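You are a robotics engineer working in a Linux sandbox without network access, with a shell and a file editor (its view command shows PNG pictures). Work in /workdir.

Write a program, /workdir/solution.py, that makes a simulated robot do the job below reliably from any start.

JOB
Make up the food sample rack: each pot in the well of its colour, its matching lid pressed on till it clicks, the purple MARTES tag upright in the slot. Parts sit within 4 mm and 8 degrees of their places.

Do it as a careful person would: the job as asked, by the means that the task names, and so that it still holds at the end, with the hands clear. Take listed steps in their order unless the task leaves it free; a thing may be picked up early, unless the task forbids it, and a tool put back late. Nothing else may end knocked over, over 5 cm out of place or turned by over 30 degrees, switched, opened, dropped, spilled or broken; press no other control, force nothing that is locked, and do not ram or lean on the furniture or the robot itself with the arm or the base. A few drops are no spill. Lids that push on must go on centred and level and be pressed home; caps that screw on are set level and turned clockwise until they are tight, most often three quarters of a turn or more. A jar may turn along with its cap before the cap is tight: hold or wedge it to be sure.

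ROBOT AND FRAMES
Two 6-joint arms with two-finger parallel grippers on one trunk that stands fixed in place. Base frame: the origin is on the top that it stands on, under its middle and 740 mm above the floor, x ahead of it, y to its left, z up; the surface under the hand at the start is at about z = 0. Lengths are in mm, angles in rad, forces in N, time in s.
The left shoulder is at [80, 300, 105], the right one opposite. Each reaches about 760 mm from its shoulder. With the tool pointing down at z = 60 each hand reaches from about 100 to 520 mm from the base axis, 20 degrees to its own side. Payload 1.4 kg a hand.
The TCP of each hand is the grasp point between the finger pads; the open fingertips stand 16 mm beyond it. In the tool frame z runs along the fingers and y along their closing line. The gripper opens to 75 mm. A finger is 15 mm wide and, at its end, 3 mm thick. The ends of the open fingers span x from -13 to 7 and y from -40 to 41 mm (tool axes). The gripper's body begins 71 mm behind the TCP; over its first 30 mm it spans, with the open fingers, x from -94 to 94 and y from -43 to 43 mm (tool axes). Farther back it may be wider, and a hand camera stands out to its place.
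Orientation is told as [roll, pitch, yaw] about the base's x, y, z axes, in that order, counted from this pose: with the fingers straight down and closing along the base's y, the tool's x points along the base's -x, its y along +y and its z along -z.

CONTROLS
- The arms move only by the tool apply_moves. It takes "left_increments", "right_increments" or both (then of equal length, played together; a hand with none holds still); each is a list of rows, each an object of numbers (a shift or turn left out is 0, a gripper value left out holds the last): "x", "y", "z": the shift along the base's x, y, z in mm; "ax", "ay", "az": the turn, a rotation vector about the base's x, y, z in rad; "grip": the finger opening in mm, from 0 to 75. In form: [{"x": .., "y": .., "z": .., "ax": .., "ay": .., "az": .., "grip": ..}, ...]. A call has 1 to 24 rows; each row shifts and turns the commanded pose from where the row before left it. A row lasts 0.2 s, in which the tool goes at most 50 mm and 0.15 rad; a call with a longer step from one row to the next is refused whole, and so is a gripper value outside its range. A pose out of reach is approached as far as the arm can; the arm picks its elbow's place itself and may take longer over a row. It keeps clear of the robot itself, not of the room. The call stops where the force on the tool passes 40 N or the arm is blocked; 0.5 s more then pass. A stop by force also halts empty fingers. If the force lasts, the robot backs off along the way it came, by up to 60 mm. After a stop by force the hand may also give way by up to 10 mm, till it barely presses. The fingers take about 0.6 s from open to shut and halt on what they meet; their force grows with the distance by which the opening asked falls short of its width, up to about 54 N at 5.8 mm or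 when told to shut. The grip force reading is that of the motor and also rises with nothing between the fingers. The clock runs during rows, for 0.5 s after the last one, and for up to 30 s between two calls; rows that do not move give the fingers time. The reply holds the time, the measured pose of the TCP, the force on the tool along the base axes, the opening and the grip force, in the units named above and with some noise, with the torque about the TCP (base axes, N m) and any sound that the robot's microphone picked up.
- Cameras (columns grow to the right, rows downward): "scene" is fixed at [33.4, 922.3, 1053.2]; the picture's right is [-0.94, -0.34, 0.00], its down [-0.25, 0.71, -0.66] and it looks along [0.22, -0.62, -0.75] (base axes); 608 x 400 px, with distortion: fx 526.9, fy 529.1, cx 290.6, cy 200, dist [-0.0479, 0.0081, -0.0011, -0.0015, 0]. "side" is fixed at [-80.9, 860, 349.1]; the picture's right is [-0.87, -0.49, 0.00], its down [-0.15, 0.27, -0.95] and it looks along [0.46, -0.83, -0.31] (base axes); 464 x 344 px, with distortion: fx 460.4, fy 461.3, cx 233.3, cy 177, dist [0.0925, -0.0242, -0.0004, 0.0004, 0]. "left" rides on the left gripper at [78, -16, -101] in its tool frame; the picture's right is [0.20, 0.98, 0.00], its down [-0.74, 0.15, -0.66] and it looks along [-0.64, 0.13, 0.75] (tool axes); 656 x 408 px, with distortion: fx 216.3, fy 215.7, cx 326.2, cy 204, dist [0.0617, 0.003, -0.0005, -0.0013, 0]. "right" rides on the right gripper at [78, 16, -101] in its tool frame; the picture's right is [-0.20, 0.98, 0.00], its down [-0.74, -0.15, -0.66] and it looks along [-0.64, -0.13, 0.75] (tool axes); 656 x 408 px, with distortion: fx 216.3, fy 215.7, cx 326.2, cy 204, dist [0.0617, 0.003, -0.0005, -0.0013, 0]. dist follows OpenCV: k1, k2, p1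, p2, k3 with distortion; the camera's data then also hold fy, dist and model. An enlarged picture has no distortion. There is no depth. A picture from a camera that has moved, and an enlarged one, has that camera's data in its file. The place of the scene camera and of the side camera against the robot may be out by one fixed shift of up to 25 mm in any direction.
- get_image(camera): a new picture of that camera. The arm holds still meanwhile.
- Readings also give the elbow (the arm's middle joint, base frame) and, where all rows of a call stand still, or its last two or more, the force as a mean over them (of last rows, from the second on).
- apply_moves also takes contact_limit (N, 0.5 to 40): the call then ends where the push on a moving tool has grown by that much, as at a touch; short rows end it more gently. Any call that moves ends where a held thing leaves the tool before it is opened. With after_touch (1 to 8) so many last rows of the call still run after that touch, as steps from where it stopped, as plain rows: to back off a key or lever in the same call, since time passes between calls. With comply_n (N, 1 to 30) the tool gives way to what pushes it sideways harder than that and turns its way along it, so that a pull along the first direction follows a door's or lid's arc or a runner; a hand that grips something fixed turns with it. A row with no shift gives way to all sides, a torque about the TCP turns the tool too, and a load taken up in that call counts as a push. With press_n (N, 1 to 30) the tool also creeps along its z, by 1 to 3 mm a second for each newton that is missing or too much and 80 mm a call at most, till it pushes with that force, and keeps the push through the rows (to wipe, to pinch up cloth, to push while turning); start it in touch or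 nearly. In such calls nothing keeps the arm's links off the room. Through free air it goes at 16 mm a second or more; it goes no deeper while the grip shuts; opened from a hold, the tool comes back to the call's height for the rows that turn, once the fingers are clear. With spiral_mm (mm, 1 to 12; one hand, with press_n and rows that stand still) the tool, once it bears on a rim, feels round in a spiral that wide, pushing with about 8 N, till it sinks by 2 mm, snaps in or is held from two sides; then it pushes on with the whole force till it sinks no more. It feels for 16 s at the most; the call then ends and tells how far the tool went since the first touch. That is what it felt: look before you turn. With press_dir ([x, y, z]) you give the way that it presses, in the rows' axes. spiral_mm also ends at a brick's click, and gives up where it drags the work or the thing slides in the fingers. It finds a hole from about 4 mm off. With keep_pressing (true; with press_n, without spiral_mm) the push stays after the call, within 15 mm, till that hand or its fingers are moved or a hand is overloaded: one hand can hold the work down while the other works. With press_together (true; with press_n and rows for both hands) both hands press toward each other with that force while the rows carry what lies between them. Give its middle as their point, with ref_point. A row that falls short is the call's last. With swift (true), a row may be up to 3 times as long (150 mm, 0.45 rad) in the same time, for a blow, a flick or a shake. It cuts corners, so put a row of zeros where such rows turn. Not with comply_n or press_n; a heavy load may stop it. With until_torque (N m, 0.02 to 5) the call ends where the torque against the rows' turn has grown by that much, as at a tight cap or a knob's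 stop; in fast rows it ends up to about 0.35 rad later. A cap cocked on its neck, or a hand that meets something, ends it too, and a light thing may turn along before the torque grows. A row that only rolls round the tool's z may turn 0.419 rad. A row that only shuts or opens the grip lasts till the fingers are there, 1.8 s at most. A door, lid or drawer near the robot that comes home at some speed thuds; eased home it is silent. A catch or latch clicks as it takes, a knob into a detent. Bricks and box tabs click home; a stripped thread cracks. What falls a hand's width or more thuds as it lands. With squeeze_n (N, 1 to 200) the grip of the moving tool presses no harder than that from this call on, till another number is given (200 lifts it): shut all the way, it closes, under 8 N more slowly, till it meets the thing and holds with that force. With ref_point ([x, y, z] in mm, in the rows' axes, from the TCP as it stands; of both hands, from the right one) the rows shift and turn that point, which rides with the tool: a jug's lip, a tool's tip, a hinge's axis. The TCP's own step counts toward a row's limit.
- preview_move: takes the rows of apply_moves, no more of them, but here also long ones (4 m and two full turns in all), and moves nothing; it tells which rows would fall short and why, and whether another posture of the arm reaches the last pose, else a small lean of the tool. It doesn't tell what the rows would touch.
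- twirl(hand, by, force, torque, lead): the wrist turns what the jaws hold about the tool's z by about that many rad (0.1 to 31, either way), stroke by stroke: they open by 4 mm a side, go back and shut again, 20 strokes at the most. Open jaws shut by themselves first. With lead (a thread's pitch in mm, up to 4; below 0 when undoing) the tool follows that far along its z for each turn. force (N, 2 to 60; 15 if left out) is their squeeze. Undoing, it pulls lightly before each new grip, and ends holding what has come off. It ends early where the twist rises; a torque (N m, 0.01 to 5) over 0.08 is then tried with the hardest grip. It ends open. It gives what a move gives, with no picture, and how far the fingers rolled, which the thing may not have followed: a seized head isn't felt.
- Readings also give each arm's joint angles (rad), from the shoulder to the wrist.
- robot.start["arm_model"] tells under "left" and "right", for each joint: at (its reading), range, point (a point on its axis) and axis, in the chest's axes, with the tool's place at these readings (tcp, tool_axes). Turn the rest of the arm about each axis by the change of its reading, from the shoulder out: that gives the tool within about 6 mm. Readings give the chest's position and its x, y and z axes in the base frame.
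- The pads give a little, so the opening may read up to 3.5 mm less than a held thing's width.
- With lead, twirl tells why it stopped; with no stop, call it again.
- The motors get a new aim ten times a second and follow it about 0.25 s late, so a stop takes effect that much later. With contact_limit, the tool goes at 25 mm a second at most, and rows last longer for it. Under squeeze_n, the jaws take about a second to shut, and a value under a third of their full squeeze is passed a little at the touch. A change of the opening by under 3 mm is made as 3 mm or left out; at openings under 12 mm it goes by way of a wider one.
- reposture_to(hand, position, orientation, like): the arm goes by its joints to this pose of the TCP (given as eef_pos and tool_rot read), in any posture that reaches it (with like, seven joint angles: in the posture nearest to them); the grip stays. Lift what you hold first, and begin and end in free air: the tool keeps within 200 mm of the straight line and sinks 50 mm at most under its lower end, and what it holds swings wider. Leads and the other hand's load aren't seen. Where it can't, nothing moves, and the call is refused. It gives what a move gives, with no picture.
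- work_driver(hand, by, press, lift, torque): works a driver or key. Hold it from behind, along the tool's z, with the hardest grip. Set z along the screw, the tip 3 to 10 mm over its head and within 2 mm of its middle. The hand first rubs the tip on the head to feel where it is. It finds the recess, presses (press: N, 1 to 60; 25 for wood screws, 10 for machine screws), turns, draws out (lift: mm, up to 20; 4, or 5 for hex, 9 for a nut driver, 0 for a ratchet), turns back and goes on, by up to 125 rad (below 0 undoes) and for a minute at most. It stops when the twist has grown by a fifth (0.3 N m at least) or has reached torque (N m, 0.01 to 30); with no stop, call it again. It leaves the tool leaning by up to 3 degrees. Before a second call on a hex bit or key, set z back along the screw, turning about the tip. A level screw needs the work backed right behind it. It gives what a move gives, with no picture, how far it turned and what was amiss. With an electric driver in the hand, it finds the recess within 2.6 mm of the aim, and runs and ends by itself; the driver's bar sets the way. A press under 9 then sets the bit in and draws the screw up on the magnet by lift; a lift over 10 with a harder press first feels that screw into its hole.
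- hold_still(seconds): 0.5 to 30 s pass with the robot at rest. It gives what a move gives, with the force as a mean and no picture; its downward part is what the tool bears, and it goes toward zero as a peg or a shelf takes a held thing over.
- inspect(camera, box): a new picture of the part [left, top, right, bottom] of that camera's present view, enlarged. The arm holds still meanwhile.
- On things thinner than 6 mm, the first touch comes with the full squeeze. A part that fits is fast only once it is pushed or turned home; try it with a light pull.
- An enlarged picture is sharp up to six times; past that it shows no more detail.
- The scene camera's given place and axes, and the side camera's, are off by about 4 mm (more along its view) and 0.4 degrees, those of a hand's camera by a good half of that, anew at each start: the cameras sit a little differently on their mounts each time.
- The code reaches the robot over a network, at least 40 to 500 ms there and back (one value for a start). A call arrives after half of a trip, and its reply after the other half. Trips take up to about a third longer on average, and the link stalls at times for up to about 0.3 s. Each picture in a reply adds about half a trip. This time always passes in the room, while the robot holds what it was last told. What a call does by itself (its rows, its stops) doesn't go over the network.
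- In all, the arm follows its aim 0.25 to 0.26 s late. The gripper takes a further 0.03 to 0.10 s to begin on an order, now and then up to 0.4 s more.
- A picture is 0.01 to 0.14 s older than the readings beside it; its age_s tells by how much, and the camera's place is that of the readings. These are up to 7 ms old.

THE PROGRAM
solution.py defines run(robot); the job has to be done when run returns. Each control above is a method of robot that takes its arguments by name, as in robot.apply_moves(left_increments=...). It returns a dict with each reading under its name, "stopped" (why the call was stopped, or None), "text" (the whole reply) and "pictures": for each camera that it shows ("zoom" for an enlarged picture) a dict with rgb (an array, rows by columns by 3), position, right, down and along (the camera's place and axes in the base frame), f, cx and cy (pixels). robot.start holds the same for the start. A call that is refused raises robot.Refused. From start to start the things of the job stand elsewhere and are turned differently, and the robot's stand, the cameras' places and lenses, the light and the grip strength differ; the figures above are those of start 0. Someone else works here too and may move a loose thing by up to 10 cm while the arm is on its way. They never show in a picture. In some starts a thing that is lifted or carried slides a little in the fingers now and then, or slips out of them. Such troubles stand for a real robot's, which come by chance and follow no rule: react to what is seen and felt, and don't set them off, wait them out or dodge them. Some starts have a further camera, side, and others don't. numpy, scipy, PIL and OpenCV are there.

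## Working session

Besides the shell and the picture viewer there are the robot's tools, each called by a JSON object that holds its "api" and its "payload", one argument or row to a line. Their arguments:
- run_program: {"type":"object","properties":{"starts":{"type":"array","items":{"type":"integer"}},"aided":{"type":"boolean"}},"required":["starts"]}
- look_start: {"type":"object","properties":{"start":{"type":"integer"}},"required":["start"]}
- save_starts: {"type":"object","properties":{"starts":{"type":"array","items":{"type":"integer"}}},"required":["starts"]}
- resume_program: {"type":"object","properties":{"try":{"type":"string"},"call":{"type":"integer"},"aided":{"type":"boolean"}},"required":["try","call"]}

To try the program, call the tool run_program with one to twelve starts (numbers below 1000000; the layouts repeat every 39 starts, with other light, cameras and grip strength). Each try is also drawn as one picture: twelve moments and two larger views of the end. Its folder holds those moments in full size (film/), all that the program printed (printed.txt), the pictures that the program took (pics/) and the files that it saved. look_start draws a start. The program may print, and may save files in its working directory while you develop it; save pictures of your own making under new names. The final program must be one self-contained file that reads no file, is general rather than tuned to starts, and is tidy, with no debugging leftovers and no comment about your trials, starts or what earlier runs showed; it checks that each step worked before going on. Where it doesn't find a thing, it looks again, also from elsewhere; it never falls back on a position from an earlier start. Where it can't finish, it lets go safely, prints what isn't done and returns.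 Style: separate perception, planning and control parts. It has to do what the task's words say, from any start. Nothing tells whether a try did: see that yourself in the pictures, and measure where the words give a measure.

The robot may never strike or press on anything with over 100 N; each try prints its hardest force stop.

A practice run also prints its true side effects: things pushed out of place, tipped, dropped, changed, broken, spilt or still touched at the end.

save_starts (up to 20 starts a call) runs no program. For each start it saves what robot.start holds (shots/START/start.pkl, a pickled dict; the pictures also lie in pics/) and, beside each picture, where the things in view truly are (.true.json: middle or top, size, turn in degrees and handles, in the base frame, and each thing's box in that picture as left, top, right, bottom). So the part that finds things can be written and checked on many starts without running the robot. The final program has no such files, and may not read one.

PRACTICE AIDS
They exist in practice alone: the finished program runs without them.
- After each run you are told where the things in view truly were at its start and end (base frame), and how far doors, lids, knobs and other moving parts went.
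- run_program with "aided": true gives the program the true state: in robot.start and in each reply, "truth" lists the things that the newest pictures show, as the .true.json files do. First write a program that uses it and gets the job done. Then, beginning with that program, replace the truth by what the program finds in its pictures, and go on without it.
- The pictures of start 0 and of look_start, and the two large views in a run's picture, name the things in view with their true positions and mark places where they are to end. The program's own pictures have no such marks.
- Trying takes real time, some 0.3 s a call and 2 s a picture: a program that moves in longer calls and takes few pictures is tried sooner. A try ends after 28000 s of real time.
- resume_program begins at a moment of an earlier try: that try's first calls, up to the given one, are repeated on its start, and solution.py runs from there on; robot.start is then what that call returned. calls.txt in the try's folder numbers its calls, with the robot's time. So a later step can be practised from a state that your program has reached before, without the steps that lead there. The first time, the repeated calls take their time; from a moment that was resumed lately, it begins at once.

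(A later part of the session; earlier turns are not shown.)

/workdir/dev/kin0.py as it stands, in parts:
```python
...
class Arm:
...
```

```bash
cd /workdir; cat > dev/kin.py <<'E'
import numpy as np
from scipy.spatial.transform import Rotation as Rot
R0=np.diag([-1.,1,-1])
def rpy2R(r): return Rot.from_euler('xyz',r).as_matrix()@R0
def R2rpy(R): return Rot.from_matrix(R@R0.T).as_euler('xyz')
def rv(v): return Rot.from_rotvec(v).as_matrix()
def logR(R): return Rot.from_matrix(R).as_rotvec()
def Rx(a): c,s=np.cos(a),np.sin(a); return np.array([[1,0,0],[0,c,-s],[0,s,c]])
def Ry(a): c,s=np.cos(a),np.sin(a); return np.array([[c,0,s],[0,1,0],[-s,0,c]])
def Rz(a): c,s=np.cos(a),np.sin(a); return np.array([[c,-s,0],[s,c,0],[0,0,1]])
IDX=[0,1,3,4,5,6]
SGN={'left':1,'right':-1}
LO=np.array([-2.58309,-1.53589,0.03491,-1.53589,0.03491,-2.05949]); HI=np.array([3.01942,2.05949,3.05433,1.53589,3.10669,2.05949])
RT=np.array([[0,0,1.],[0,1,0],[-1,0,0]])
def fk(side,q,pts=False):
    s=SGN[side]
    R=Rz(-s*q[0]); b=np.array([60,300.*s,105]); sh=b+R@[20,0,0]
    R=R@Ry(q[1]); el=sh+R@[0,0,264]
    R=R@Ry(q[2]-np.pi/2); w4=el+R@[245,0,60]
    R=R@Ry(q[3]); w=w4+R@[74,0,0]
    R=R@Rz(s*(q[4]-np.pi/2))@Rx(-s*q[5])
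    p=w+R@[166.3,0,-44]
    if pts: return p,R@RT,(sh,el,w4,w)
    return p,R@RT
L1=264.;L2=np.hypot(245,60);A2=np.arctan2(60,245)
def ik(side,p,R):
    s=SGN[side]
    w=p-166.3*R[:,2]-44*R[:,0]-[60,300.*s,105]
    a=np.arctan2(w[1],w[0]); M=Rz(-a)@R@RT.T
    x=M[:,0]; ph=np.arctan2(-x[2],x[0]); q5=np.arcsin(np.clip(x[1],-1,1))
    N=Rz(-q5)@Ry(-ph)@M; q6=np.arctan2(N[2,1],N[1,1])
    r=np.hypot(w[0],w[1])-20-74*np.cos(ph); h=w[2]+74*np.sin(ph); d=np.hypot(r,h)
    c=(L1**2+d*d-L2**2)/(2*L1*d)
    if abs(c)>1: return None
    q2=np.arctan2(r,h)-np.arccos(c)
    f=np.arctan2(-(h-L1*np.cos(q2)),r-L1*np.sin(q2))+A2
    return np.array([-s*a,q2,f-q2+np.pi/2,ph-f,np.pi/2+s*q5,-s*q6])
def margin(q): return -1 if q is None else min((q-LO).min(),(HI-q).min())
def toolR(yaw,tilt): return Rz(yaw)@Ry(-tilt)@R0
def project(pic,P):
    P=np.atleast_2d(P)-pic['position']; x=P@pic['right'];y=P@pic['down'];z=P@pic['along']
    x=x/z;y=y/z
    k1,k2,p1,p2,k3=pic.get('dist',np.zeros(5)); r2=x*x+y*y; g=1+r2*(k1+r2*(k2+r2*k3))
    xd=x*g+2*p1*x*y+p2*(r2+2*x*x); yd=y*g+p1*(r2+2*y*y)+2*p2*x*y
    return np.c_[pic['f']*xd+pic['cx'],pic.get('fy',pic['f'])*yd+pic['cy']]
E
python3 - <<'E'
import sys,pickle; sys.path.insert(0,'/workdir/dev')
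import kin0; from kin import *
d=pickle.load(open(f'/workdir/shots/21/start.pkl','rb'))
rng=np.random.default_rng(0)
for side in SGN:
    a=kin0.Arm(d,side)
    for i in range(4):
        q=a.q0+rng.normal(size=6)*0.3
        p,R=fk(side,q); p2,R2=a.fk(q)
        print(np.round(p-p2,2),np.round(logR(R@R2.T),4),np.round(ik(side,p,R)-q,5))
E
cat > dev/ex.py <<'E'
from kin import *
import pickle
class X:
    def __init__(s,robot):
        s.r=robot; s.last=robot.start; s.log=[]
        s.cmd={h:s.pose(h) for h in SGN}
    def pose(s,h): return np.array(s.last[h+'_eef_pos']),rpy2R(s.last[h+'_tool_rot'])
    def q(s,h): return np.array(s.last[h+'_joint angles'])[IDX]
    def rows(s,h,p,R,step=40,grip=None):
        p0,Rc=s.cmd[h]; w=logR(R@Rc.T); d=np.array(p)-p0
        n=int(max(1,np.ceil(np.linalg.norm(d)/step),np.ceil(np.linalg.norm(w)/0.14)))
        row=dict(zip(['x','y','z','ax','ay','az'],map(float,np.r_[d,w]/n)))
        if grip is not None: row['grip']=grip
        s.cmd[h]=(np.array(p,float),R)
        return [row]*n
    def go(s,h,p,R,step=40,grip=None,settle=2,**kw):
        rows=s.rows(h,p,R,step,grip)+[{}]*settle
        while rows:
            s.last=s.r.apply_moves(**{h+'_increments':rows[:24]},**kw); rows=rows[24:]
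        pp,RR=s.pose(h)
        print(h,'go',np.round(p,1),'err',np.round(pp-p,1),np.round(np.degrees(logR(RR@R.T)),2),'F',s.last[h+'_ft_force'],s.last['stopped'],[k for k in s.last if 'reach' in k or 'sound' in k])
    def pic(s,cam,box=None):
        r=s.r.get_image(camera=cam) if box is None else s.r.inspect(camera=cam,box=[int(v) for v in box])
        p=list(r['pictures'].values())[0]
        s.log.append(dict(cam=cam,box=box,pic=p,truth=r.get('truth'),state={k:v for k,v in s.last.items() if k not in('pictures','truth')},cmd=dict(s.cmd)))
        return p
    def save(s): pickle.dump(s.log,open('log.pkl','wb'))
E
cat > solution.py <<'E'
import sys; sys.path.insert(0,'/workdir/dev')
from ex import *
def run(robot):
    x=X(robot); T={t['name']:t for t in robot.start['truth']}
    x.go('right',[250,-520,200],toolR(-0.8,0.4))
    x.go('left',[250,520,200],toolR(0.8,0.4))
    p=x.pic('scene')
    for n,r in [('sample rack',150),('leaflet',230),('tag holder',140),('fish sample',50),('sample lid',50),('tuesday tag',45)]:
        c=np.array(T[n]['centre']); u=project(p,c)[0]; k=r*p['f']/((c-p['position'])@p['along'])
        z=x.pic('scene',[max(0,u[0]-k),max(0,u[1]-k*.8),u[0]+k,u[1]+k*.8]); print(n,{k:(v if k!='rgb' else v.shape) for k,v in z.items()})
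    x.go('left',[300,150,200],toolR(-0.6,0.3))
    x.pic('left')
    x.go('left',[230,60,120],toolR(-0.9,0.0))
    x.pic('left')
    z=x.pic('left',[200,0,500,220]); print({k:(v if k!='rgb' else v.shape) for k,v in z.items()})
    x.go('left',[400,130,150],toolR(-0.3,0.3))
    x.pic('left')
    x.go('left',[470,60,110],toolR(-0.3,0.35))
    x.pic('left')
    x.go('left',[406,220,110],toolR(-0.2,0.1))
    x.pic('left'); x.pic('left',[250,50,400,200])
    x.save()
E
```

```text
[ 0.01 -0.02 -0.01] [-0.      0.0001 -0.0001] [ 0.  0.  0. -0.  0.  0.]
[-0.02 -0.01 -0.02] [ 0.      0.0001 -0.0001] [ 0. -0.  0.  0.  0.  0.]
[ 0.01 -0.02 -0.02] [-0.      0.0001 -0.0001] [ 0.  0. -0.  0.  0.  0.]
[ 0.02 -0.02 -0.  ] [-0.0001  0.0001 -0.    ] [ 0. -0.  0. -0.  0.  0.]
[ 0.02 -0.03 -0.  ] [ 0.     -0.0002 -0.0002] [-0.  0. -0.  0.  0. -0.]
[-0.01 -0.03 -0.01] [-0.0001 -0.0002 -0.0001] [ 0. -0.  0. -0.  0.  0.]
[-0.   -0.02  0.01] [-0.0001 -0.0001 -0.0001] [ 0.  0. -0.  0.  0.  0.]
[ 0.02 -0.04 -0.02] [ 0.     -0.0002 -0.0001] [-0.  0. -0.  0.  0. -0.]
```

{"api": "run_program", "payload": {
  "starts": [21],
  "aided": true
}}

```text
start 21: the program ran to its end; ended at 21 s after 21 calls; force stops 0; side effects: none; picture: runs/005_start21/film.png
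truly, at the start (base frame, mm): sample rack middle [207.0, 59.0, 22.0], turned 114.0 degrees; lentil sample middle [183.0, 267.0, 29.0], turned 180.0 degrees; fish sample middle [406.0, 220.0, 29.0], turned -129.0 degrees; meat sample middle [375.0, 359.0, 29.0], turned -140.0 degrees; spinach sample middle [286.0, 332.0, 29.0], turned 83.0 degrees; custard sample middle [509.0, 328.0, 29.0], turned -156.0 degrees; tuesday tag middle [491.0, 36.0, 32.0], turned -96.0 degrees; sample lid middle [384.0, -86.0, 7.0], turned 105.0 degrees; sample lid middle [333.0, -215.0, 7.0], turned -14.0 degrees; sample lid middle [417.0, -246.0, 7.0], turned -88.0 degrees; sample lid middle [109.0, -141.0, 7.0], turned -67.0 degrees; sample lid middle [396.0, 105.0, 7.0], turned 27.0 degrees; monday tag middle [509.0, 205.0, 32.0], turned -96.0 degrees; thursday tag middle [500.0, 121.0, 32.0], turned -96.0 degrees; tag holder middle [500.0, 121.0, 12.0], turned -96.0 degrees; leaflet middle [715.0, 182.0, 133.0], turned -91.0 degrees
truly, at the end (base frame, mm): sample rack middle [207.0, 59.0, 22.0], turned 114.0 degrees; lentil sample middle [183.0, 267.0, 29.0], turned 180.0 degrees; fish sample middle [406.0, 220.0, 29.0], turned -129.0 degrees; meat sample middle [375.0, 359.0, 29.0], turned -140.0 degrees; spinach sample middle [286.0, 332.0, 29.0], turned 83.0 degrees; custard sample middle [509.0, 328.0, 29.0], turned -156.0 degrees; tuesday tag middle [491.0, 36.0, 32.0], turned -96.0 degrees; sample lid middle [384.0, -86.0, 7.0], turned 105.0 degrees; sample lid middle [333.0, -215.0, 7.0], turned -14.0 degrees; sample lid middle [417.0, -246.0, 7.0], turned -88.0 degrees; sample lid middle [109.0, -141.0, 7.0], turned -67.0 degrees; sample lid middle [396.0, 105.0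, 7.0], turned 27.0 degrees; monday tag middle [509.0, 205.0, 32.0], turned -96.0 degrees; thursday tag middle [500.0, 121.0, 32.0], turned -96.0 degrees; tag holder middle [500.0, 121.0, 12.0], turned -96.0 degrees; leaflet middle [715.0, 182.0, 133.0], turned -91.0 degrees
right go [ 250 -520  200] err [-1.8 -0.6 -0.5] [ 0.38  0.51 -0.27] F [-1.0, 1.2, -0.1] None []
left go [250 520 200] err [ 0.1 -0.8  1.3] [0.02 0.35 0.4 ] F [0.8, -1.4, -0.6] None []
sample rack {'position': array([-182.6, -525.6,  661.9]), 'right': array([ 0.7766, -0.63  ,  0.    ]), 'down': array([-0.3779, -0.4659, -0.8001]), 'along': array([ 0.504 ,  0.6213, -0.5999]), 'f': 1563.2, 'cx': 415.2, 'cy': 45.3, 'age_s': 0.103, 'rgb': (397, 608, 3)}
leaflet {'position': array([-182.6, -525.6,  661.9]), 'right': array([ 0.7766, -0.63  ,  0.    ]), 'down': array([-0.3779, -0.4659, -0.8001]), 'along': array([ 0.504 ,  0.6213, -0.5999]), 'f': 1293.0, 'cx': 34.2, 'cy': 463.7, 'age_s': 0.11, 'rgb': (397, 608, 3)}
tag holder {'position': array([-182.6, -525.6,  661.9]), 'right': array([ 0.7766, -0.63  ,  0.    ]), 'down': array([-0.3779, -0.4659, -0.8001]), 'along': array([ 0.504 ,  0.6213, -0.5999]), 'f': 2010.5, 'cx': 88.1, 'cy': 271.2, 'age_s': 0.118, 'rgb': (397, 608, 3)}
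fish sample {'position': array([-182.6, -525.6,  661.9]), 'right': array([ 0.7766, -0.63  ,  0.    ]), 'down': array([-0.3779, -0.4659, -0.8001]), 'along': array([ 0.504 ,  0.6213, -0.5999]), 'f': 5803.4, 'cx': 371.4, 'cy': 528.6, 'age_s': 0.102, 'rgb': (397, 608, 3)}
sample lid {'position': array([-182.6, -525.6,  661.9]), 'right': array([ 0.7766, -0.63  ,  0.    ]), 'down': array([-0.3779, -0.4659, -0.8001]), 'along': array([ 0.504 ,  0.6213, -0.5999]), 'f': 5325.6, 'cx': 49.7, 'cy': 143.0, 'age_s': 0.119, 'rgb': (397, 608, 3)}
tuesday tag {'position': array([-182.6, -525.6,  661.9]), 'right': array([ 0.7766, -0.63  ,  0.    ]), 'down': array([-0.3779, -0.4659, -0.8001]), 'along': array([ 0.504 ,  0.6213, -0.5999]), 'f': 5976.8, 'cx': -641.2, 'cy': 272.7, 'age_s': 0.116, 'rgb': (397, 608, 3)}
left go [300 150 200] err [-1.1  1.9  0.9] [-0.15 -0.03  0.14] F [-0.8, 0.6, -0.1] None []
left go [230  60 120] err [-1.3  1.2 -0.6] [ 0.11 -0.13  0.06] F [-1.5, 1.4, -0.9] None []
{'position': array([167.6, 111.3, 218.6]), 'right': array([0.6397, 0.7686, 0.0036]), 'down': array([ 0.5778, -0.484 ,  0.6572]), 'along': array([ 0.5069, -0.4183, -0.7537]), 'f': 423.6, 'cx': 284.3, 'cy': 380.2, 'age_s': 0.109, 'rgb': (412, 656, 3)}
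left go [400 130 150] err [-1.2  0.9  0.5] [-0.11  0.21 -0.05] F [-2.3, 0.9, -0.2] None []
left go [470  60 110] err [-2.4  2.7  0.3] [-0.17 -0.01 -0.06] F [-2.0, 1.4, -0.7] None []
left go [406 220 110] err [ 0.5 -0.3 -1.5] [ 0.22 -0.05 -0.03] F [2.1, 0.0, 0.6] None []
```

```bash
cd /workdir; ls runs/005_start21/pics/*.png; cat > dev/mont.py <<'E'
import sys,cv2,numpy as np
def mont(files,out,cols=3,size=(656,412)):
    ims=[]
    for f in files:
        im=cv2.imread(f) if isinstance(f,str) else f
        k=min(size[0]/im.shape[1],size[1]/im.shape[0]); im=cv2.resize(im,None,fx=k,fy=k,interpolation=cv2.INTER_AREA if k<1 else cv2.INTER_CUBIC)
        c=np.zeros((size[1],size[0],3),np.uint8); c[:im.shape[0],:im.shape[1]]=im[:size[1],:size[0]]
        if isinstance(f,str): cv2.putText(c,f.split('/')[-1][:-4],(3,14),0,0.5,(0,0,255),1)
        ims.append(c)
    while len(ims)%cols: ims.append(np.zeros_like(ims[0]))
    cv2.imwrite(out,np.vstack([np.hstack(ims[i:i+cols]) for i in range(0,len(ims),cols)]))
if __name__=='__main__': mont(sys.argv[3:],sys.argv[1],int(sys.argv[2]))
E
python3 dev/mont.py dev/m1.png 3 $(ls runs/005_start21/pics/*.png | sed -n 6,11p); python3 dev/mont.py dev/m2.png 3 $(ls runs/005_start21/pics/*.png | sed -n '5p;12,20p')
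```

```text
runs/005_start21/pics/000_left.png
runs/005_start21/pics/000_right.png
runs/005_start21/pics/000_scene.png
runs/005_start21/pics/000_side.png
runs/005_start21/pics/004_scene.png
runs/005_start21/pics/005_zoom.png
runs/005_start21/pics/006_zoom.png
runs/005_start21/pics/007_zoom.png
runs/005_start21/pics/008_zoom.png
runs/005_start21/pics/009_zoom.png
runs/005_start21/pics/010_zoom.png
runs/005_start21/pics/013_left.png
runs/005_start21/pics/015_left.png
runs/005_start21/pics/016_zoom.png
runs/005_start21/pics/019_left.png
runs/005_start21/pics/021_left.png
runs/005_start21/pics/023_left.png
runs/005_start21/pics/024_zoom.png
```

View /workdir/dev/m1.png

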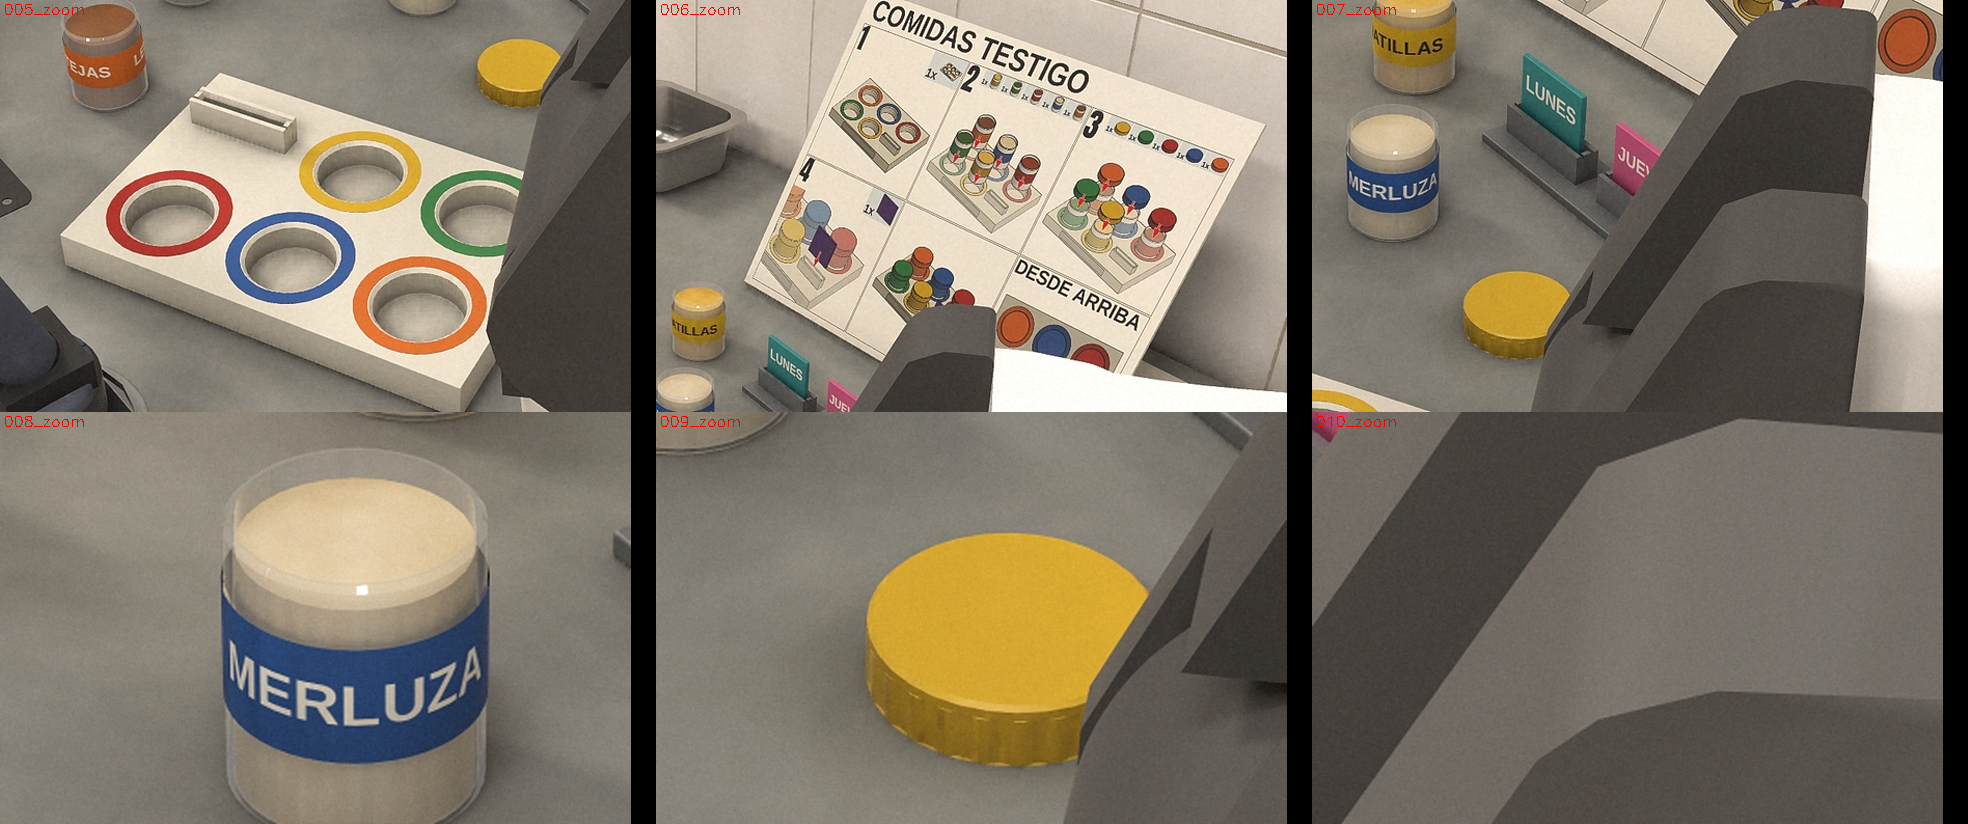

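View /workdir/dev/m2.png

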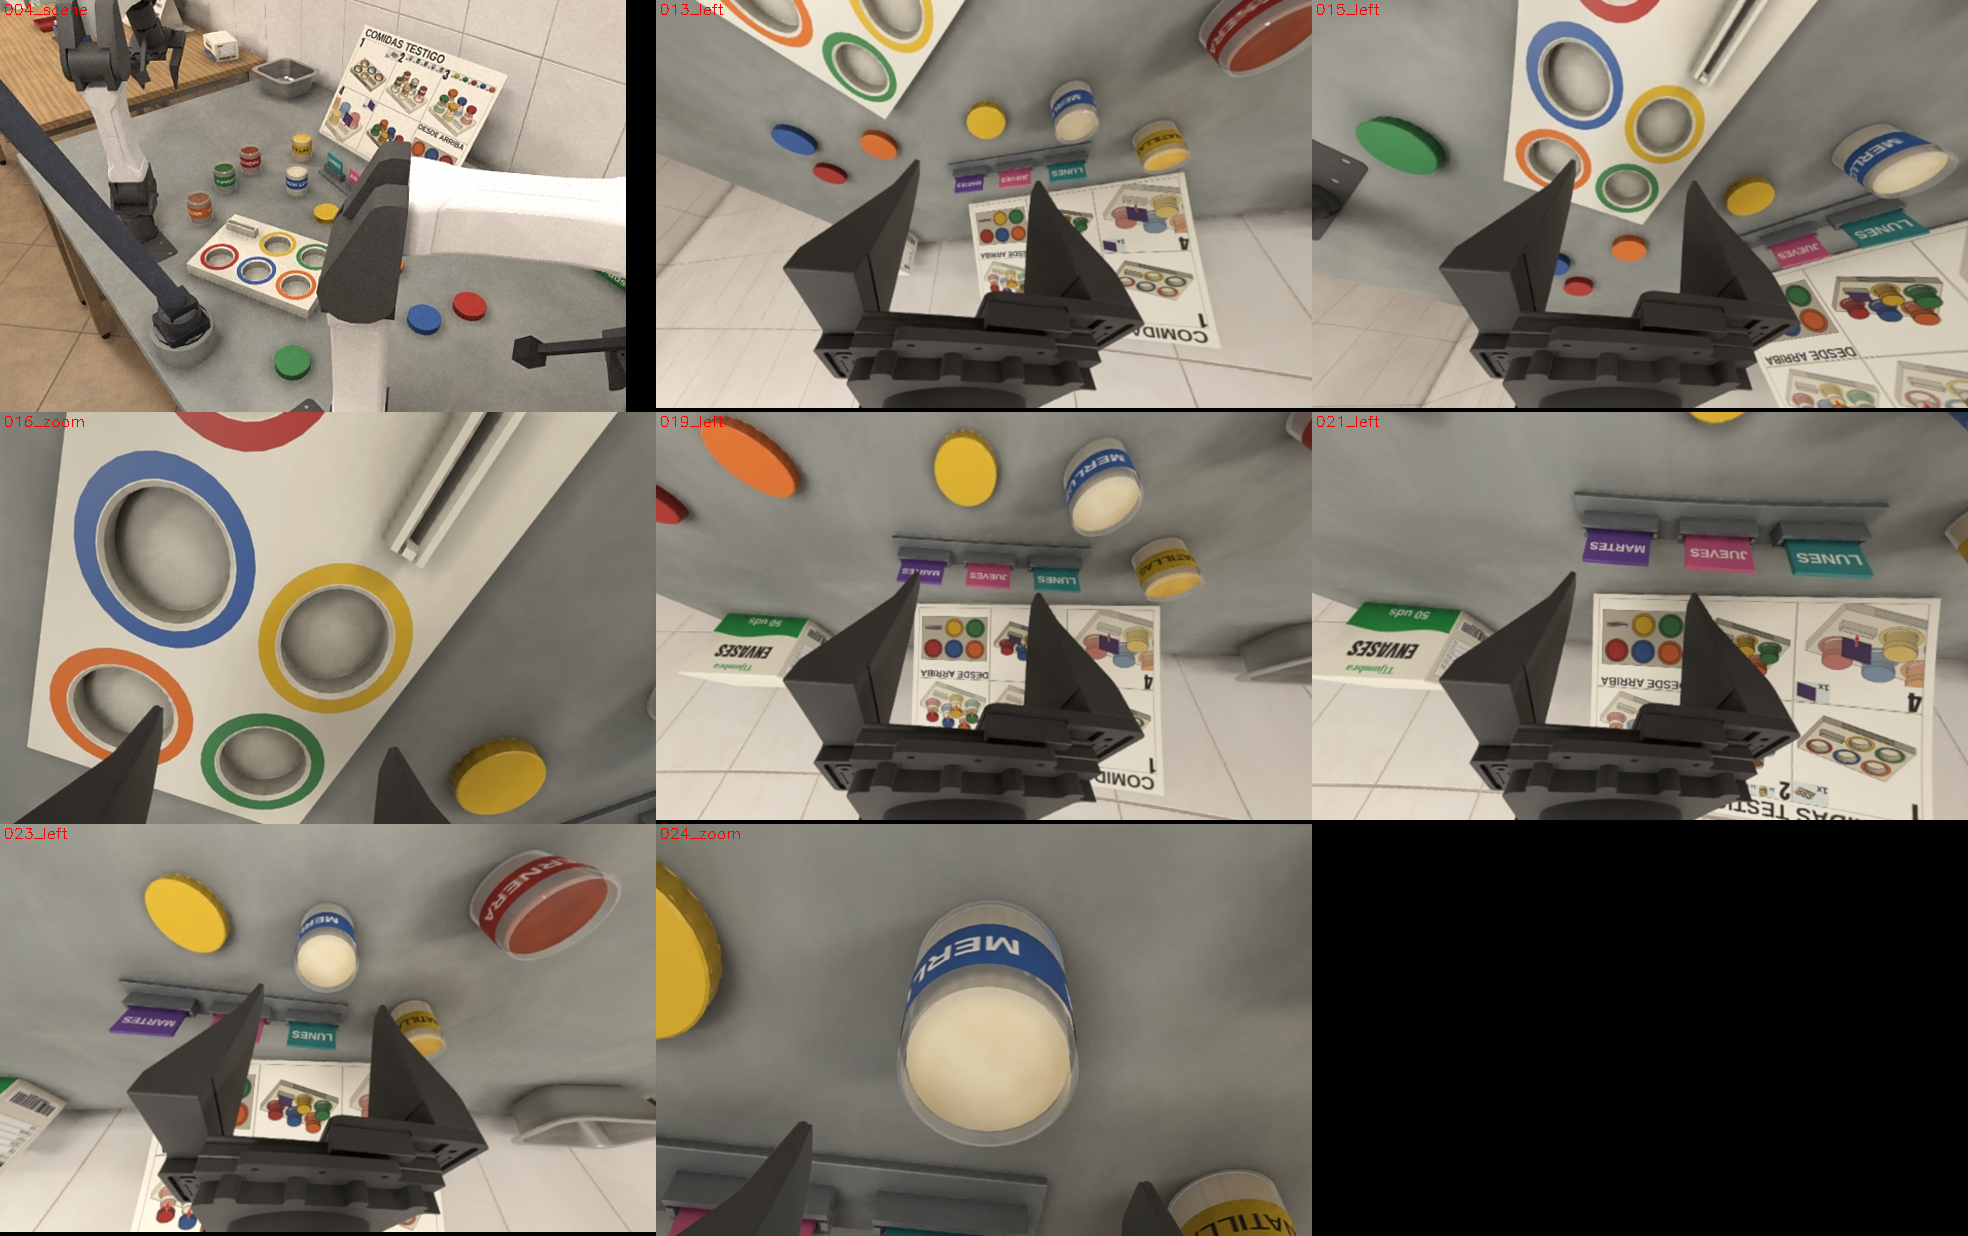

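```bash
cd /workdir; cat >> dev/ex.py <<'E'
    def goj(s,h,p,R,grip=None,settle=2):
        q0=ik(h,*s.cmd[h]); q1=ik(h,np.array(p,float),R)
        n=1
        while True:
            P=[fk(h,q0+(q1-q0)*t) for t in np.linspace(0,1,n+1)]
            D=[np.r_[b[0]-a[0],logR(b[1]@a[1].T)] for a,b in zip(P,P[1:])]
            if max(np.linalg.norm(d[:3]) for d in D)<45 and max(np.linalg.norm(d[3:]) for d in D)<0.14: break
            n+=1
        rows=[dict(zip(['x','y','z','ax','ay','az'],map(float,d))) for d in D]+[{}]*settle
        if grip is not None: rows[0]['grip']=grip
        s.cmd[h]=(np.array(p,float),R)
        while rows:
            s.last=s.r.apply_moves(**{h+'_increments':rows[:24]}); rows=rows[24:]
        pp,RR=s.pose(h)
        print(h,'goj',np.round(p,1),'err',np.round(pp-p,1),np.round(np.degrees(logR(RR@R.T)),2),'dq',np.round(1000*(s.q(h)-q1)),'F',s.last[h+'_ft_force'],s.last['stopped'],[k for k in s.last if 'reach' in k or 'sound' in k])
E
cat > solution.py <<'E'
import sys; sys.path.insert(0,'/workdir/dev')
from ex import *
def run(robot):
    x=X(robot); T={t['name']:t for t in robot.start['truth']}
    rng=np.random.default_rng(1); rk=np.array(T['sample rack']['centre'])
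    for h in SGN:
        s=SGN[h]; base=np.array([60,300*s]); home=x.cmd[h]
        k=0
        while k<36:
            if k<24: p=np.r_[rk[:2]+rng.uniform(-110,110,2),rng.uniform(105,220)]
            else: p=np.array([rng.uniform(200,480),s*rng.uniform(100,480),rng.uniform(110,200)])
            if p[0]<170 or p[1]*s<-130: continue
            a=np.arctan2(*(p[:2]-base)[::-1]); R=Rz(a)@Ry(-rng.uniform(0,0.45))@Rz(rng.uniform(-.9,.9)*(k%2))@R0
            q=ik(h,p,R)
            if margin(q)<0.06 or q[2]>2.5 or np.hypot(*(p[:2]-base))<200: continue
            x.goj(h,p,R); x.pic(h); k+=1
        x.goj(h,np.array([330,380*s,170]),toolR(0.3*s,0.25))
    x.pic('scene')
    x.save()
E
```

```text
(no output)
```

{"api": "run_program", "payload": {
  "starts": [21,4,14],
  "aided": true
}}

```text
start 21: the program ran to its end; ended at 190 s after 147 calls; force stops 0; side effects: none; picture: runs/006_start21/film.png
truly, at the start (base frame, mm): sample rack middle [207.0, 59.0, 22.0], turned 114.0 degrees; lentil sample middle [183.0, 267.0, 29.0], turned 180.0 degrees; fish sample middle [406.0, 220.0, 29.0], turned -129.0 degrees; meat sample middle [375.0, 359.0, 29.0], turned -140.0 degrees; spinach sample middle [286.0, 332.0, 29.0], turned 83.0 degrees; custard sample middle [509.0, 328.0, 29.0], turned -156.0 degrees; tuesday tag middle [491.0, 36.0, 32.0], turned -96.0 degrees; sample lid middle [384.0, -86.0, 7.0], turned 105.0 degrees; sample lid middle [333.0, -215.0, 7.0], turned -14.0 degrees; sample lid middle [417.0, -246.0, 7.0], turned -88.0 degrees; sample lid middle [109.0, -141.0, 7.0], turned -67.0 degrees; sample lid middle [396.0, 105.0, 7.0], turned 27.0 degrees; monday tag middle [509.0, 205.0, 32.0], turned -96.0 degrees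; thursday tag middle [500.0, 121.0, 32.0], turned -96.0 degrees; tag holder middle [500.0, 121.0, 12.0], turned -96.0 degrees; leaflet middle [715.0, 182.0, 133.0], turned -91.0 degrees
truly, at the end (base frame, mm): sample rack middle [207.0, 59.0, 22.0], turned 114.0 degrees; lentil sample middle [183.0, 267.0, 29.0], turned 180.0 degrees; fish sample middle [406.0, 220.0, 29.0], turned -129.0 degrees; meat sample middle [375.0, 359.0, 29.0], turned -140.0 degrees; spinach sample middle [286.0, 332.0, 29.0], turned 83.0 degrees; custard sample middle [509.0, 328.0, 29.0], turned -156.0 degrees; tuesday tag middle [491.0, 36.0, 32.0], turned -96.0 degrees; sample lid middle [384.0, -86.0, 7.0], turned 105.0 degrees; sample lid middle [333.0, -215.0, 7.0], turned -14.0 degrees; sample lid middle [417.0, -246.0, 7.0], turned -88.0 degrees; sample lid middle [109.0, -141.0, 7.0], turned -67.0 degrees; sample lid middle [396.0, 105.0, 7.0], turned 27.0 degrees; monday tag middle [509.0, 205.0, 32.0], turned -96.0 degrees; thursday tag middle [500.0, 121.0, 32.0], turned -96.0 degrees; tag holder middle [500.0, 121.0, 12.0], turned -96.0 degrees; pot box middle [730.0, -380.0, 65.0], turned -98.0 degrees
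  7. -10.   6.  -5.   0.] F [1.9, 2.2, 0.7] None []
right goj [255.4  35.8 138.1] err [ 1.4  0.8 -1. ] [-0.17 -0.02  0.37] dq [-2.  6. -5. -1. -2. -7.] F [0.1, 0.9, 0.7] None []
right goj [295.9 -29.5 148.3] err [-0.7  1.2  0.2] [ 0.06  0.07 -0.12] dq [ 2.  1. -4.  0.  0.  4.] F [0.0, 0.5, -0.7] None []
right goj [189.2   7.3 107.3] err [1.5 0.8 1.6] [ 0.12 -0.17 -0.11] dq [ -2.   1. -11.   4.   2.  -2.] F [0.2, 1.9, 0.9] None []
right goj [189.8 -45.4 124.3] err [0.4 1.1 1.1] [-0.21 -0.14  0.3 ] dq [ 3.  6. -9.  6.  3. -4.] F [0.7, 1.8, 1.5] None []
right goj [176.  -31.8 147.6] err [-0.5 -0.6  0.3] [ 0.27  0.19 -0.51] dq [-2. -6.  5. -2. -4.  7.] F [-0.3, -1.2, -1.5] None []
right goj [288.8 -20.6 153.8] err [ 0.3 -1.7  1.4] [ 0.11 -0.28  0.35] dq [-4. -7.  6. -2. -0. -8.] F [-1.5, -1.6, -1.0] None []
right goj [ 367.4 -289.6  147.2] err [-1.2  0.3 -0.7] [-0.22 -0.   -0.12] dq [ 3. -3.  6. -2.  3.  2.] F [-1.1, 0.4, 0.2] None []
right goj [ 369.9 -376.9  121.8] err [0.3 1.5 0.3] [ 0.07 -0.02 -0.04] dq [ 3. -1. -1.  1.  0.  5.] F [-0.9, 0.6, 0.3] None []
right goj [ 470.5 -477.1  113.8] err [1.5 1.3 1.7] [ 0.1  -0.17  0.14] dq [  2.   4. -11.   6.  -2.   2.] F [0.3, -0.2, -0.1] None []
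right goj [ 452.5 -371.7  170.8] err [-0.5 -1.  -2.7] [0.28 0.09 0.01] dq [-4. -1. 16. -9. -5. -2.] F [0.3, 0.4, -1.5] None []
right goj [ 420.8 -290.7  130.3] err [ 1.1 -0.7  1.5] [ 0.24 -0.48 -0.14] dq [-3. -0. -6. -2. -4. -0.] F [1.2, -1.1, 0.4] None []
right goj [ 299.7 -181.4  125.8] err [1.5 1.2 1.6] [0.1  0.33 0.16] dq [ -0.  10. -16.  10.  -4.  -3.] F [1.6, 0.2, 0.6] None []
right goj [ 219.3 -134.2  185.1] err [ 1.4  0.5 -0.2] [ 0.16  0.08 -0.27] dq [-6.  3. -1. -2. -4. -0.] F [0.0, -1.4, -0.6] None []
right goj [ 347.  -306.2  154.7] err [-0.8  1.7 -1.8] [-0.22  0.05 -0.01] dq [ 7. -4. 12. -8.  4.  6.] F [-1.9, 0.3, -0.5] None []
right goj [ 443.8 -245.8  155.4] err [ 1.3 -0.8  0.9] [ 0.23 -0.11 -0.32] dq [-4.  4. -7.  1. -4.  2.] F [-1.0, -0.9, 0.1] None []
right goj [ 403.1 -283.9  180.9] err [0.2 0.6 1.1] [ 0.03 -0.03 -0.13] dq [ 2.  2. -6.  4.  1.  2.] F [1.4, 0.5, -0.3] None []
right goj [ 303.1 -429.1  192.3] err [ 1.1 -0.5 -0.4] [0.04 0.07 0.19] dq [-1.  6. -5.  0. -2. -3.] F [-1.2, 0.4, -1.4] None []
right goj [ 309.3 -288.9  126.2] err [-2.4 -0.7  1.2] [ 0.1   0.1  -0.08] dq [-5. -9.  1. 10. -5. -5.] F [1.2, 0.1, 0.0] None []
right goj [ 330 -380  170] err [-1.7  1.7 -0.2] [ 0.07 -0.14  0.14] dq [  4. -10.  10.  -1.  -1.   2.] F [-1.7, 0.2, -1.9] None []

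start 4: the program ran to its end; ended at 207 s after 147 calls; force stops 0; side effects: none; picture: runs/006_start4/film.png
truly, at the start (base frame, mm): sample rack middle [292.0, 12.0, 22.0], turned 175.0 degrees; lentil sample middle [466.0, 433.0, 29.0], turned -73.0 degrees; fish sample middle [245.0, 311.0, 29.0], turned -17.0 degrees; meat sample middle [416.0, 256.0, 29.0], turned -82.0 degrees; spinach sample middle [437.0, 343.0, 29.0], turned -102.0 degrees; custard sample middle [229.0, 221.0, 29.0], turned 115.0 degrees; tuesday tag middle [500.0, -38.0, 32.0], turned -102.0 degrees; sample lid middle [254.0, -191.0, 7.0], turned 42.0 degrees; sample lid middle [488.0, -142.0, 7.0], turned 4.0 degrees; sample lid middle [450.0, -372.0, 7.0], turned 66.0 degrees; sample lid middle [546.0, -262.0, 7.0], turned -102.0 degrees; sample lid middle [290.0, -314.0, 7.0], turned 58.0 degrees; monday tag middle [534.0, 129.0, 32.0], turned -102.0 degrees; thursday tag middle [517.0, 45.0, 32.0], turned -102.0 degrees; tag holder middle [517.0, 45.0, 12.0], turned -102.0 degrees; pot box middle [730.0, -480.0, 65.0], turned -98.0 degrees
truly, at the end (base frame, mm): sample rack middle [292.0, 12.0, 22.0], turned 175.0 degrees; lentil sample middle [466.0, 433.0, 29.0], turned -73.0 degrees; fish sample middle [245.0, 311.0, 29.0], turned -17.0 degrees; meat sample middle [416.0, 256.0, 29.0], turned -82.0 degrees; spinach sample middle [437.0, 343.0, 29.0], turned -102.0 degrees; custard sample middle [229.0, 221.0, 29.0], turned 115.0 degrees; tuesday tag middle [500.0, -38.0, 32.0], turned -102.0 degrees; sample lid middle [254.0, -191.0, 7.0], turned 42.0 degrees; sample lid middle [488.0, -142.0, 7.0], turned 4.0 degrees; sample lid middle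 [450.0, -372.0, 7.0], turned 66.0 degrees; sample lid middle [546.0, -262.0, 7.0], turned -102.0 degrees; sample lid middle [290.0, -314.0, 7.0], turned 58.0 degrees; monday tag middle [534.0, 129.0, 32.0], turned -102.0 degrees; thursday tag middle [517.0, 45.0, 32.0], turned -102.0 degrees; tag holder middle [517.0, 45.0, 12.0], turned -102.0 degrees; pot box middle [730.0, -480.0, 65.0], turned -98.0 degrees
-5.  7. -0.  3. -2.] F [-0.5, 0.2, 1.3] None []
right goj [331.9  -1.2 152.9] err [-1.4  1.6  0.7] [-0.18  0.46  0.05] dq [  4.  11. -20.  17.  -4.   3.] F [-0.4, -1.2, 0.0] None []
right goj [295.  -40.6 150. ] err [0.9 0.9 0.2] [-0.01 -0.05  0.45] dq [ 2.  7. -9.  3. -1. -6.] F [2.9, 1.3, 0.5] None []
right goj [242.8  -5.5 159.4] err [ 0.3 -0.2 -0.9] [-0.11  0.26 -0.19] dq [-3.  2.  0.  2. -4. -0.] F [1.6, 2.6, 0.9] None []
right goj [304.4  -4.9 210.5] err [-0.4 -0.5  0.7] [ 0.19 -0.02  0.29] dq [-1. -4.  3. -1. -4. -4.] F [-1.4, -0.5, -0.8] None []
right goj [218.6 103.4 123.1] err [ 1.2 -1.8  1.8] [ 0.38  0.14 -0.31] dq [ -6. -10.   8.  -2.  -5.   2.] F [1.3, 1.1, 1.1] None []
right goj [340.4 -11.2 138.1] err [-0.7 -0.7 -0.8] [-0.3  -0.01  0.24] dq [ 1.  0.  4.  0.  2. -5.] F [1.1, 1.3, 0.9] None []
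right goj [ 400.  -466.4  178.6] err [ 0.4 -0.7  1.2] [-0.1  -0.32 -0.03] dq [-2.  0. -5. -0. -2. -2.] F [1.5, -1.7, 1.5] None []
right goj [ 425.5 -203.1  166.4] err [ 1.   1.2 -1.9] [0.08 0.44 0.05] dq [ 0. 12. -7.  3. -4.  2.] F [1.8, 1.5, 1.3] None []
right goj [ 453.6 -443.5  118.8] err [-0.   1.1  0.2] [-0.23 -0.14  0.12] dq [ 4. -7. 10. -7.  3.  2.] F [-2.3, 0.7, -0.8] None []
right goj [ 418.6 -107.7  124.8] err [ 2.9  0.3 -2.4] [ 0.14  0.33 -0.1 ] dq [ -4.  17. -18.   5.  -5.  -2.] F [0.5, 1.4, 0.0] None []
right goj [ 301.7 -435.4  128.7] err [ 0.4 -1.4  2.1] [0.14 0.36 0.09] dq [ -2.  10. -19.  15.   0.  -3.] F [1.0, -1.0, 0.6] None []
right goj [ 460.3 -431.9  122.2] err [-1.5  0.1 -0.2] [ 0.16 -0.11 -0.34] dq [-2. -7. 11. -6. -3.  5.] F [-0.9, -0.1, -1.8] None []
right goj [ 318.  -109.7  125.1] err [-0.  -1.6 -0.1] [-0.    0.37  0.11] dq [-5.  1. -1.  6. -5. -3.] F [1.5, 1.0, -0.3] None []
right goj [ 287.5 -197.   177.1] err [ 0.2 -0.  -0.8] [-0.21 -0.13  0.35] dq [ 3. -0.  2. -4.  5. -3.] F [-0.6, 0.2, -0.5] None []
right goj [ 303.7 -224.2  174.5] err [-0.9  0.8  0.6] [ 0.06  0.2  -0.07] dq [ 2.  1. -3.  4. -2.  3.] F [-1.4, 0.4, -0.9] None []
right goj [ 350.8 -437.3  176. ] err [-1.3  0.4 -0.8] [0.01 0.03 0.05] dq [-0. -7. 11. -6.  1. -1.] F [0.1, -1.1, 0.5] None []
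right goj [ 332.  -431.2  122.4] err [-0.4  0.4 -1.5] [0.15 0.3  0.15] dq [-0.  2.  3. -0. -2. -3.] F [1.8, -0.9, 1.1] None []
right goj [ 322.1 -327.3  154.9] err [ 1.8  0.6 -1. ] [0.11 0.3  0.02] dq [ 2. 10. -7.  0. -1.  3.] F [0.2, -0.4, -0.5] None []
right goj [ 330 -380  170] err [-1.   1.6 -0.9] [0.07 0.22 0.4 ] dq [ 5. -3.  5. -1. -1. -3.] F [-0.9, 0.5, 0.0] None []

start 14: the program ran to its end; ended at 215 s after 147 calls; force stops 0; side effects: none; picture: runs/006_start14/film.png
truly, at the start (base frame, mm): sample rack middle [261.0, 30.0, 22.0], turned 97.0 degrees; lentil sample middle [388.0, 246.0, 29.0], turned -17.0 degrees; fish sample middle [177.0, 218.0, 29.0], turned 157.0 degrees; meat sample middle [188.0, 448.0, 29.0], turned -15.0 degrees; spinach sample middle [283.0, 247.0, 29.0], turned -104.0 degrees; custard sample middle [278.0, 424.0, 29.0], turned 5.0 degrees; tuesday tag middle [474.0, -82.0, 32.0], turned -86.0 degrees; sample lid middle [125.0, -161.0, 7.0], turned 53.0 degrees; sample lid middle [226.0, -217.0, 7.0], turned -111.0 degrees; sample lid middle [407.0, -406.0, 7.0], turned -32.0 degrees; sample lid middle [466.0, -244.0, 7.0], turned 139.0 degrees; sample lid middle [313.0, -233.0, 7.0], turned 163.0 degrees; monday tag middle [463.0, 88.0, 32.0], turned -86.0 degrees; thursday tag middle [468.0, 3.0, 32.0], turned -86.0 degrees; tag holder middle [468.0, 3.0, 12.0], turned -86.0 degrees; pot box middle [680.0, -530.0, 65.0], turned -98.0 degrees
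truly, at the end (base frame, mm): sample rack middle [261.0, 30.0, 22.0], turned 97.0 degrees; lentil sample middle [388.0, 246.0, 29.0], turned -17.0 degrees; fish sample middle [177.0, 218.0, 29.0], turned 157.0 degrees; meat sample middle [188.0, 448.0, 29.0], turned -15.0 degrees; spinach sample middle [283.0, 247.0, 29.0], turned -104.0 degrees; custard sample middle [278.0, 424.0, 29.0], turned 5.0 degrees; tuesday tag middle [474.0, -82.0, 32.0], turned -86.0 degrees; sample lid middle [125.0, -161.0, 7.0], turned 53.0 degrees; sample lid middle [226.0, -217.0, 7.0], turned -111.0 degrees; sample lid middle [407.0, -406.0, 7.0], turned -32.0 degrees; sample lid middle [466.0, -244.0, 7.0], turned 139.0 degrees; sample lid middle [313.0, -233.0, 7.0], turned 163.0 degrees; monday tag middle [463.0, 88.0, 32.0], turned -86.0 degrees; pot box middle [680.0, -530.0, 65.0], turned -98.0 degrees; steel pan middle [680.0, 530.0, 33.0], turned -87.0 degrees; thursday tag middle [468.0, 3.0, 32.0], turned -86.0 degrees
dq [-4.  1. 14. -9. -4.  3.] F [0.8, 0.4, 0.2] None []
right goj [349.9 -58.5 148.3] err [ 0.4 -0.5  0.4] [ 0.04 -0.31  0.39] dq [ 0. -5.  6. -5.  2. -7.] F [1.1, 2.0, 1.3] None []
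right goj [243.2 -21.7 107.3] err [ 0.6 -0.1 -0.2] [-0.32  0.03 -0.37] dq [-0.  7. -6.  5.  2.  5.] F [1.4, 2.2, 1.2] None []
right goj [299.6  12.8 107.9] err [-2.2  0.   1.3] [-0.17 -0.16  0.26] dq [ 6. -7.  3.  2.  3. -0.] F [-1.4, -2.0, -0.7] None []
right goj [315.1  -1.  115. ] err [-0.6  0.6 -1. ] [-0.27  0.28  0.3 ] dq [ 3.  6. -5.  5. -1. -1.] F [0.5, 1.2, -0.5] None []
right goj [308.7  -9.6 184.8] err [-0.  -0.5 -1.1] [-0.15  0.13 -0.32] dq [-3.  1.  5. -1.  0.  3.] F [-0.4, -0.3, -1.4] None []
right goj [312.3   9.7 160.8] err [-0.4 -0.3  1. ] [ 0.18  0.21 -0.27] dq [-1. -3. -1.  3. -4.  3.] F [0.6, -0.7, 0.4] None []
right goj [ 339.7 -257.2  171.8] err [0.2 1.1 0.8] [-0.1  -0.06  0.16] dq [ 3.  2. -6.  3.  2.  2.] F [1.2, 0.0, 1.6] None []
right goj [ 404.  -149.6  139.4] err [-0.5  0.   1. ] [-0.05 -0.11 -0.37] dq [ 1. -2. -3.  4.  3.  6.] F [0.1, 0.9, -0.3] None []
right goj [ 477.9 -116.2  184.4] err [-1.4  0.8  0.9] [ 0.07 -0.16  0.09] dq [ 3. -7.  9. -3.  2.  2.] F [-1.6, -1.1, -1.3] None []
right goj [ 400.2 -356.7  174.8] err [ 0.3 -0.6 -1.1] [-0.06  0.1   0.02] dq [ 0.  3.  0. -1.  1.  0.] F [0.2, 0.1, 0.3] None []
right goj [ 340.5 -185.9  118.5] err [-0.9  0.1 -1.3] [-0.23  0.14  0.19] dq [ 3.  1.  3. -1.  3. -2.] F [1.3, 0.6, 0.6] None []
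right goj [ 249.6 -412.5  137. ] err [ 1.6 -0.5  1.1] [-0.28 -0.1   0.19] dq [ 5.  3. -7. -2.  4.  0.] F [0.5, -0.6, 0.3] None []
right goj [ 260.  -166.7  116.4] err [-0.4  0.8  0.1] [ 0.08  0.09 -0.1 ] dq [ 2. -0. -0.  1. -2.  3.] F [1.3, 0.6, -0.4] None []
right goj [ 225.2 -416.9  156.6] err [ 1.4  0.7 -1.4] [ 0.17  0.63 -0.01] dq [ 8. 10. -2.  2.  3.  7.] F [0.4, 0.3, -2.6] None []
right goj [ 351.9 -288.7  128.6] err [ 1.1 -0.1  0.2] [ 0.   -0.09  0.02] dq [-1.  3. -3. -0.  0.  0.] F [0.0, -1.0, -0.4] None []
right goj [ 335.5 -399.2  142.4] err [-0.6 -0.8 -1.8] [-0.34  0.23  0.05] dq [ 1.  1.  5. -6.  7. -4.] F [0.9, -0.5, 0.3] None []
right goj [ 442.5 -447.6  166.9] err [-2.3 -0.3  1.3] [-0.01 -0.03 -0.27] dq [-2. -7.  5.  2.  2.  3.] F [-5.3, 1.2, -3.4] None []
right goj [ 432.5 -440.   134.5] err [ 0.2 -0.6 -2.6] [-0.2   0.25  0.22] dq [ 1.  5.  4. -5.  3. -5.] F [1.3, 0.3, 0.2] None []
right goj [ 330 -380  170] err [-0.8  1.4 -0.8] [ 0.1   0.33 -0.23] dq [ 4. -1.  3.  1.  0.  7.] F [1.8, -0.8, 0.6] None []
```

```bash
cd /workdir; cat > dev/geo0.py <<'E'
import sys,pickle,cv2; sys.path.insert(0,'/workdir/dev')
from kin import *
from scipy.optimize import least_squares
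L=pickle.load(open('runs/005_start21/log.pkl','rb'))
p=L[1]['pic']; k=412/397
def ray(p,u):
    u=np.atleast_2d(u); return p['along']+np.outer((u[:,0]-p['cx'])/p['f'],p['right'])+np.outer((u[:,1]-p['cy'])/p['f'],p['down'])
top=np.array([[220,73],[61,235],[462,388]])/k; bot=np.array([[63,262],[463,416]])/k
Rr=Rz(np.radians(114)); c=np.array([207,59,0.])
def model(x):
    sh=x[:3];h=x[3]
    T=np.array([[125,-83,h],[125,83,h],[-125,83,h],[125,83,0]])@Rr.T+c+sh
    return project(p,T)
r=least_squares(lambda x:(model(x)-np.r_[top,bot[:1]]).ravel(),[0,0,0,26]); print(r.x,r.fun)
sh=r.x[:3];h=r.x[3]
xs,ys=np.meshgrid(np.arange(-135,135,0.25),np.arange(95,-95,-0.25))
P=np.c_[xs.ravel(),ys.ravel(),np.full(xs.size,h)]@Rr.T+c+sh
u=project(p,P).astype(np.float32)
im=cv2.remap(p['rgb'],u[:,0].reshape(xs.shape),u[:,1].reshape(xs.shape),cv2.INTER_CUBIC)[:,:,::-1].copy()
for x in range(-120,121,20): cv2.line(im,(int((x+135)*4),0),(int((x+135)*4),760),(0,0,0),1); cv2.putText(im,str(x),(int((x+135)*4),12),0,.4,(0,0,255))
for y in range(-80,81,20): cv2.line(im,(0,int((95-y)*4)),(1080,int((95-y)*4)),(0,0,0),1); cv2.putText(im,str(y),(0,int((95-y)*4)),0,.4,(0,0,255))
cv2.imwrite('dev/m1.png',im)
E
python3 dev/geo0.py
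```

```text
[ -6.16929409 -18.60286234  11.89927762  21.42323038] [ 1.2582271  -0.74287966 -1.36057582 -0.88136749 -1.29058094  1.66927567
  1.7049348  -0.32027123]
```

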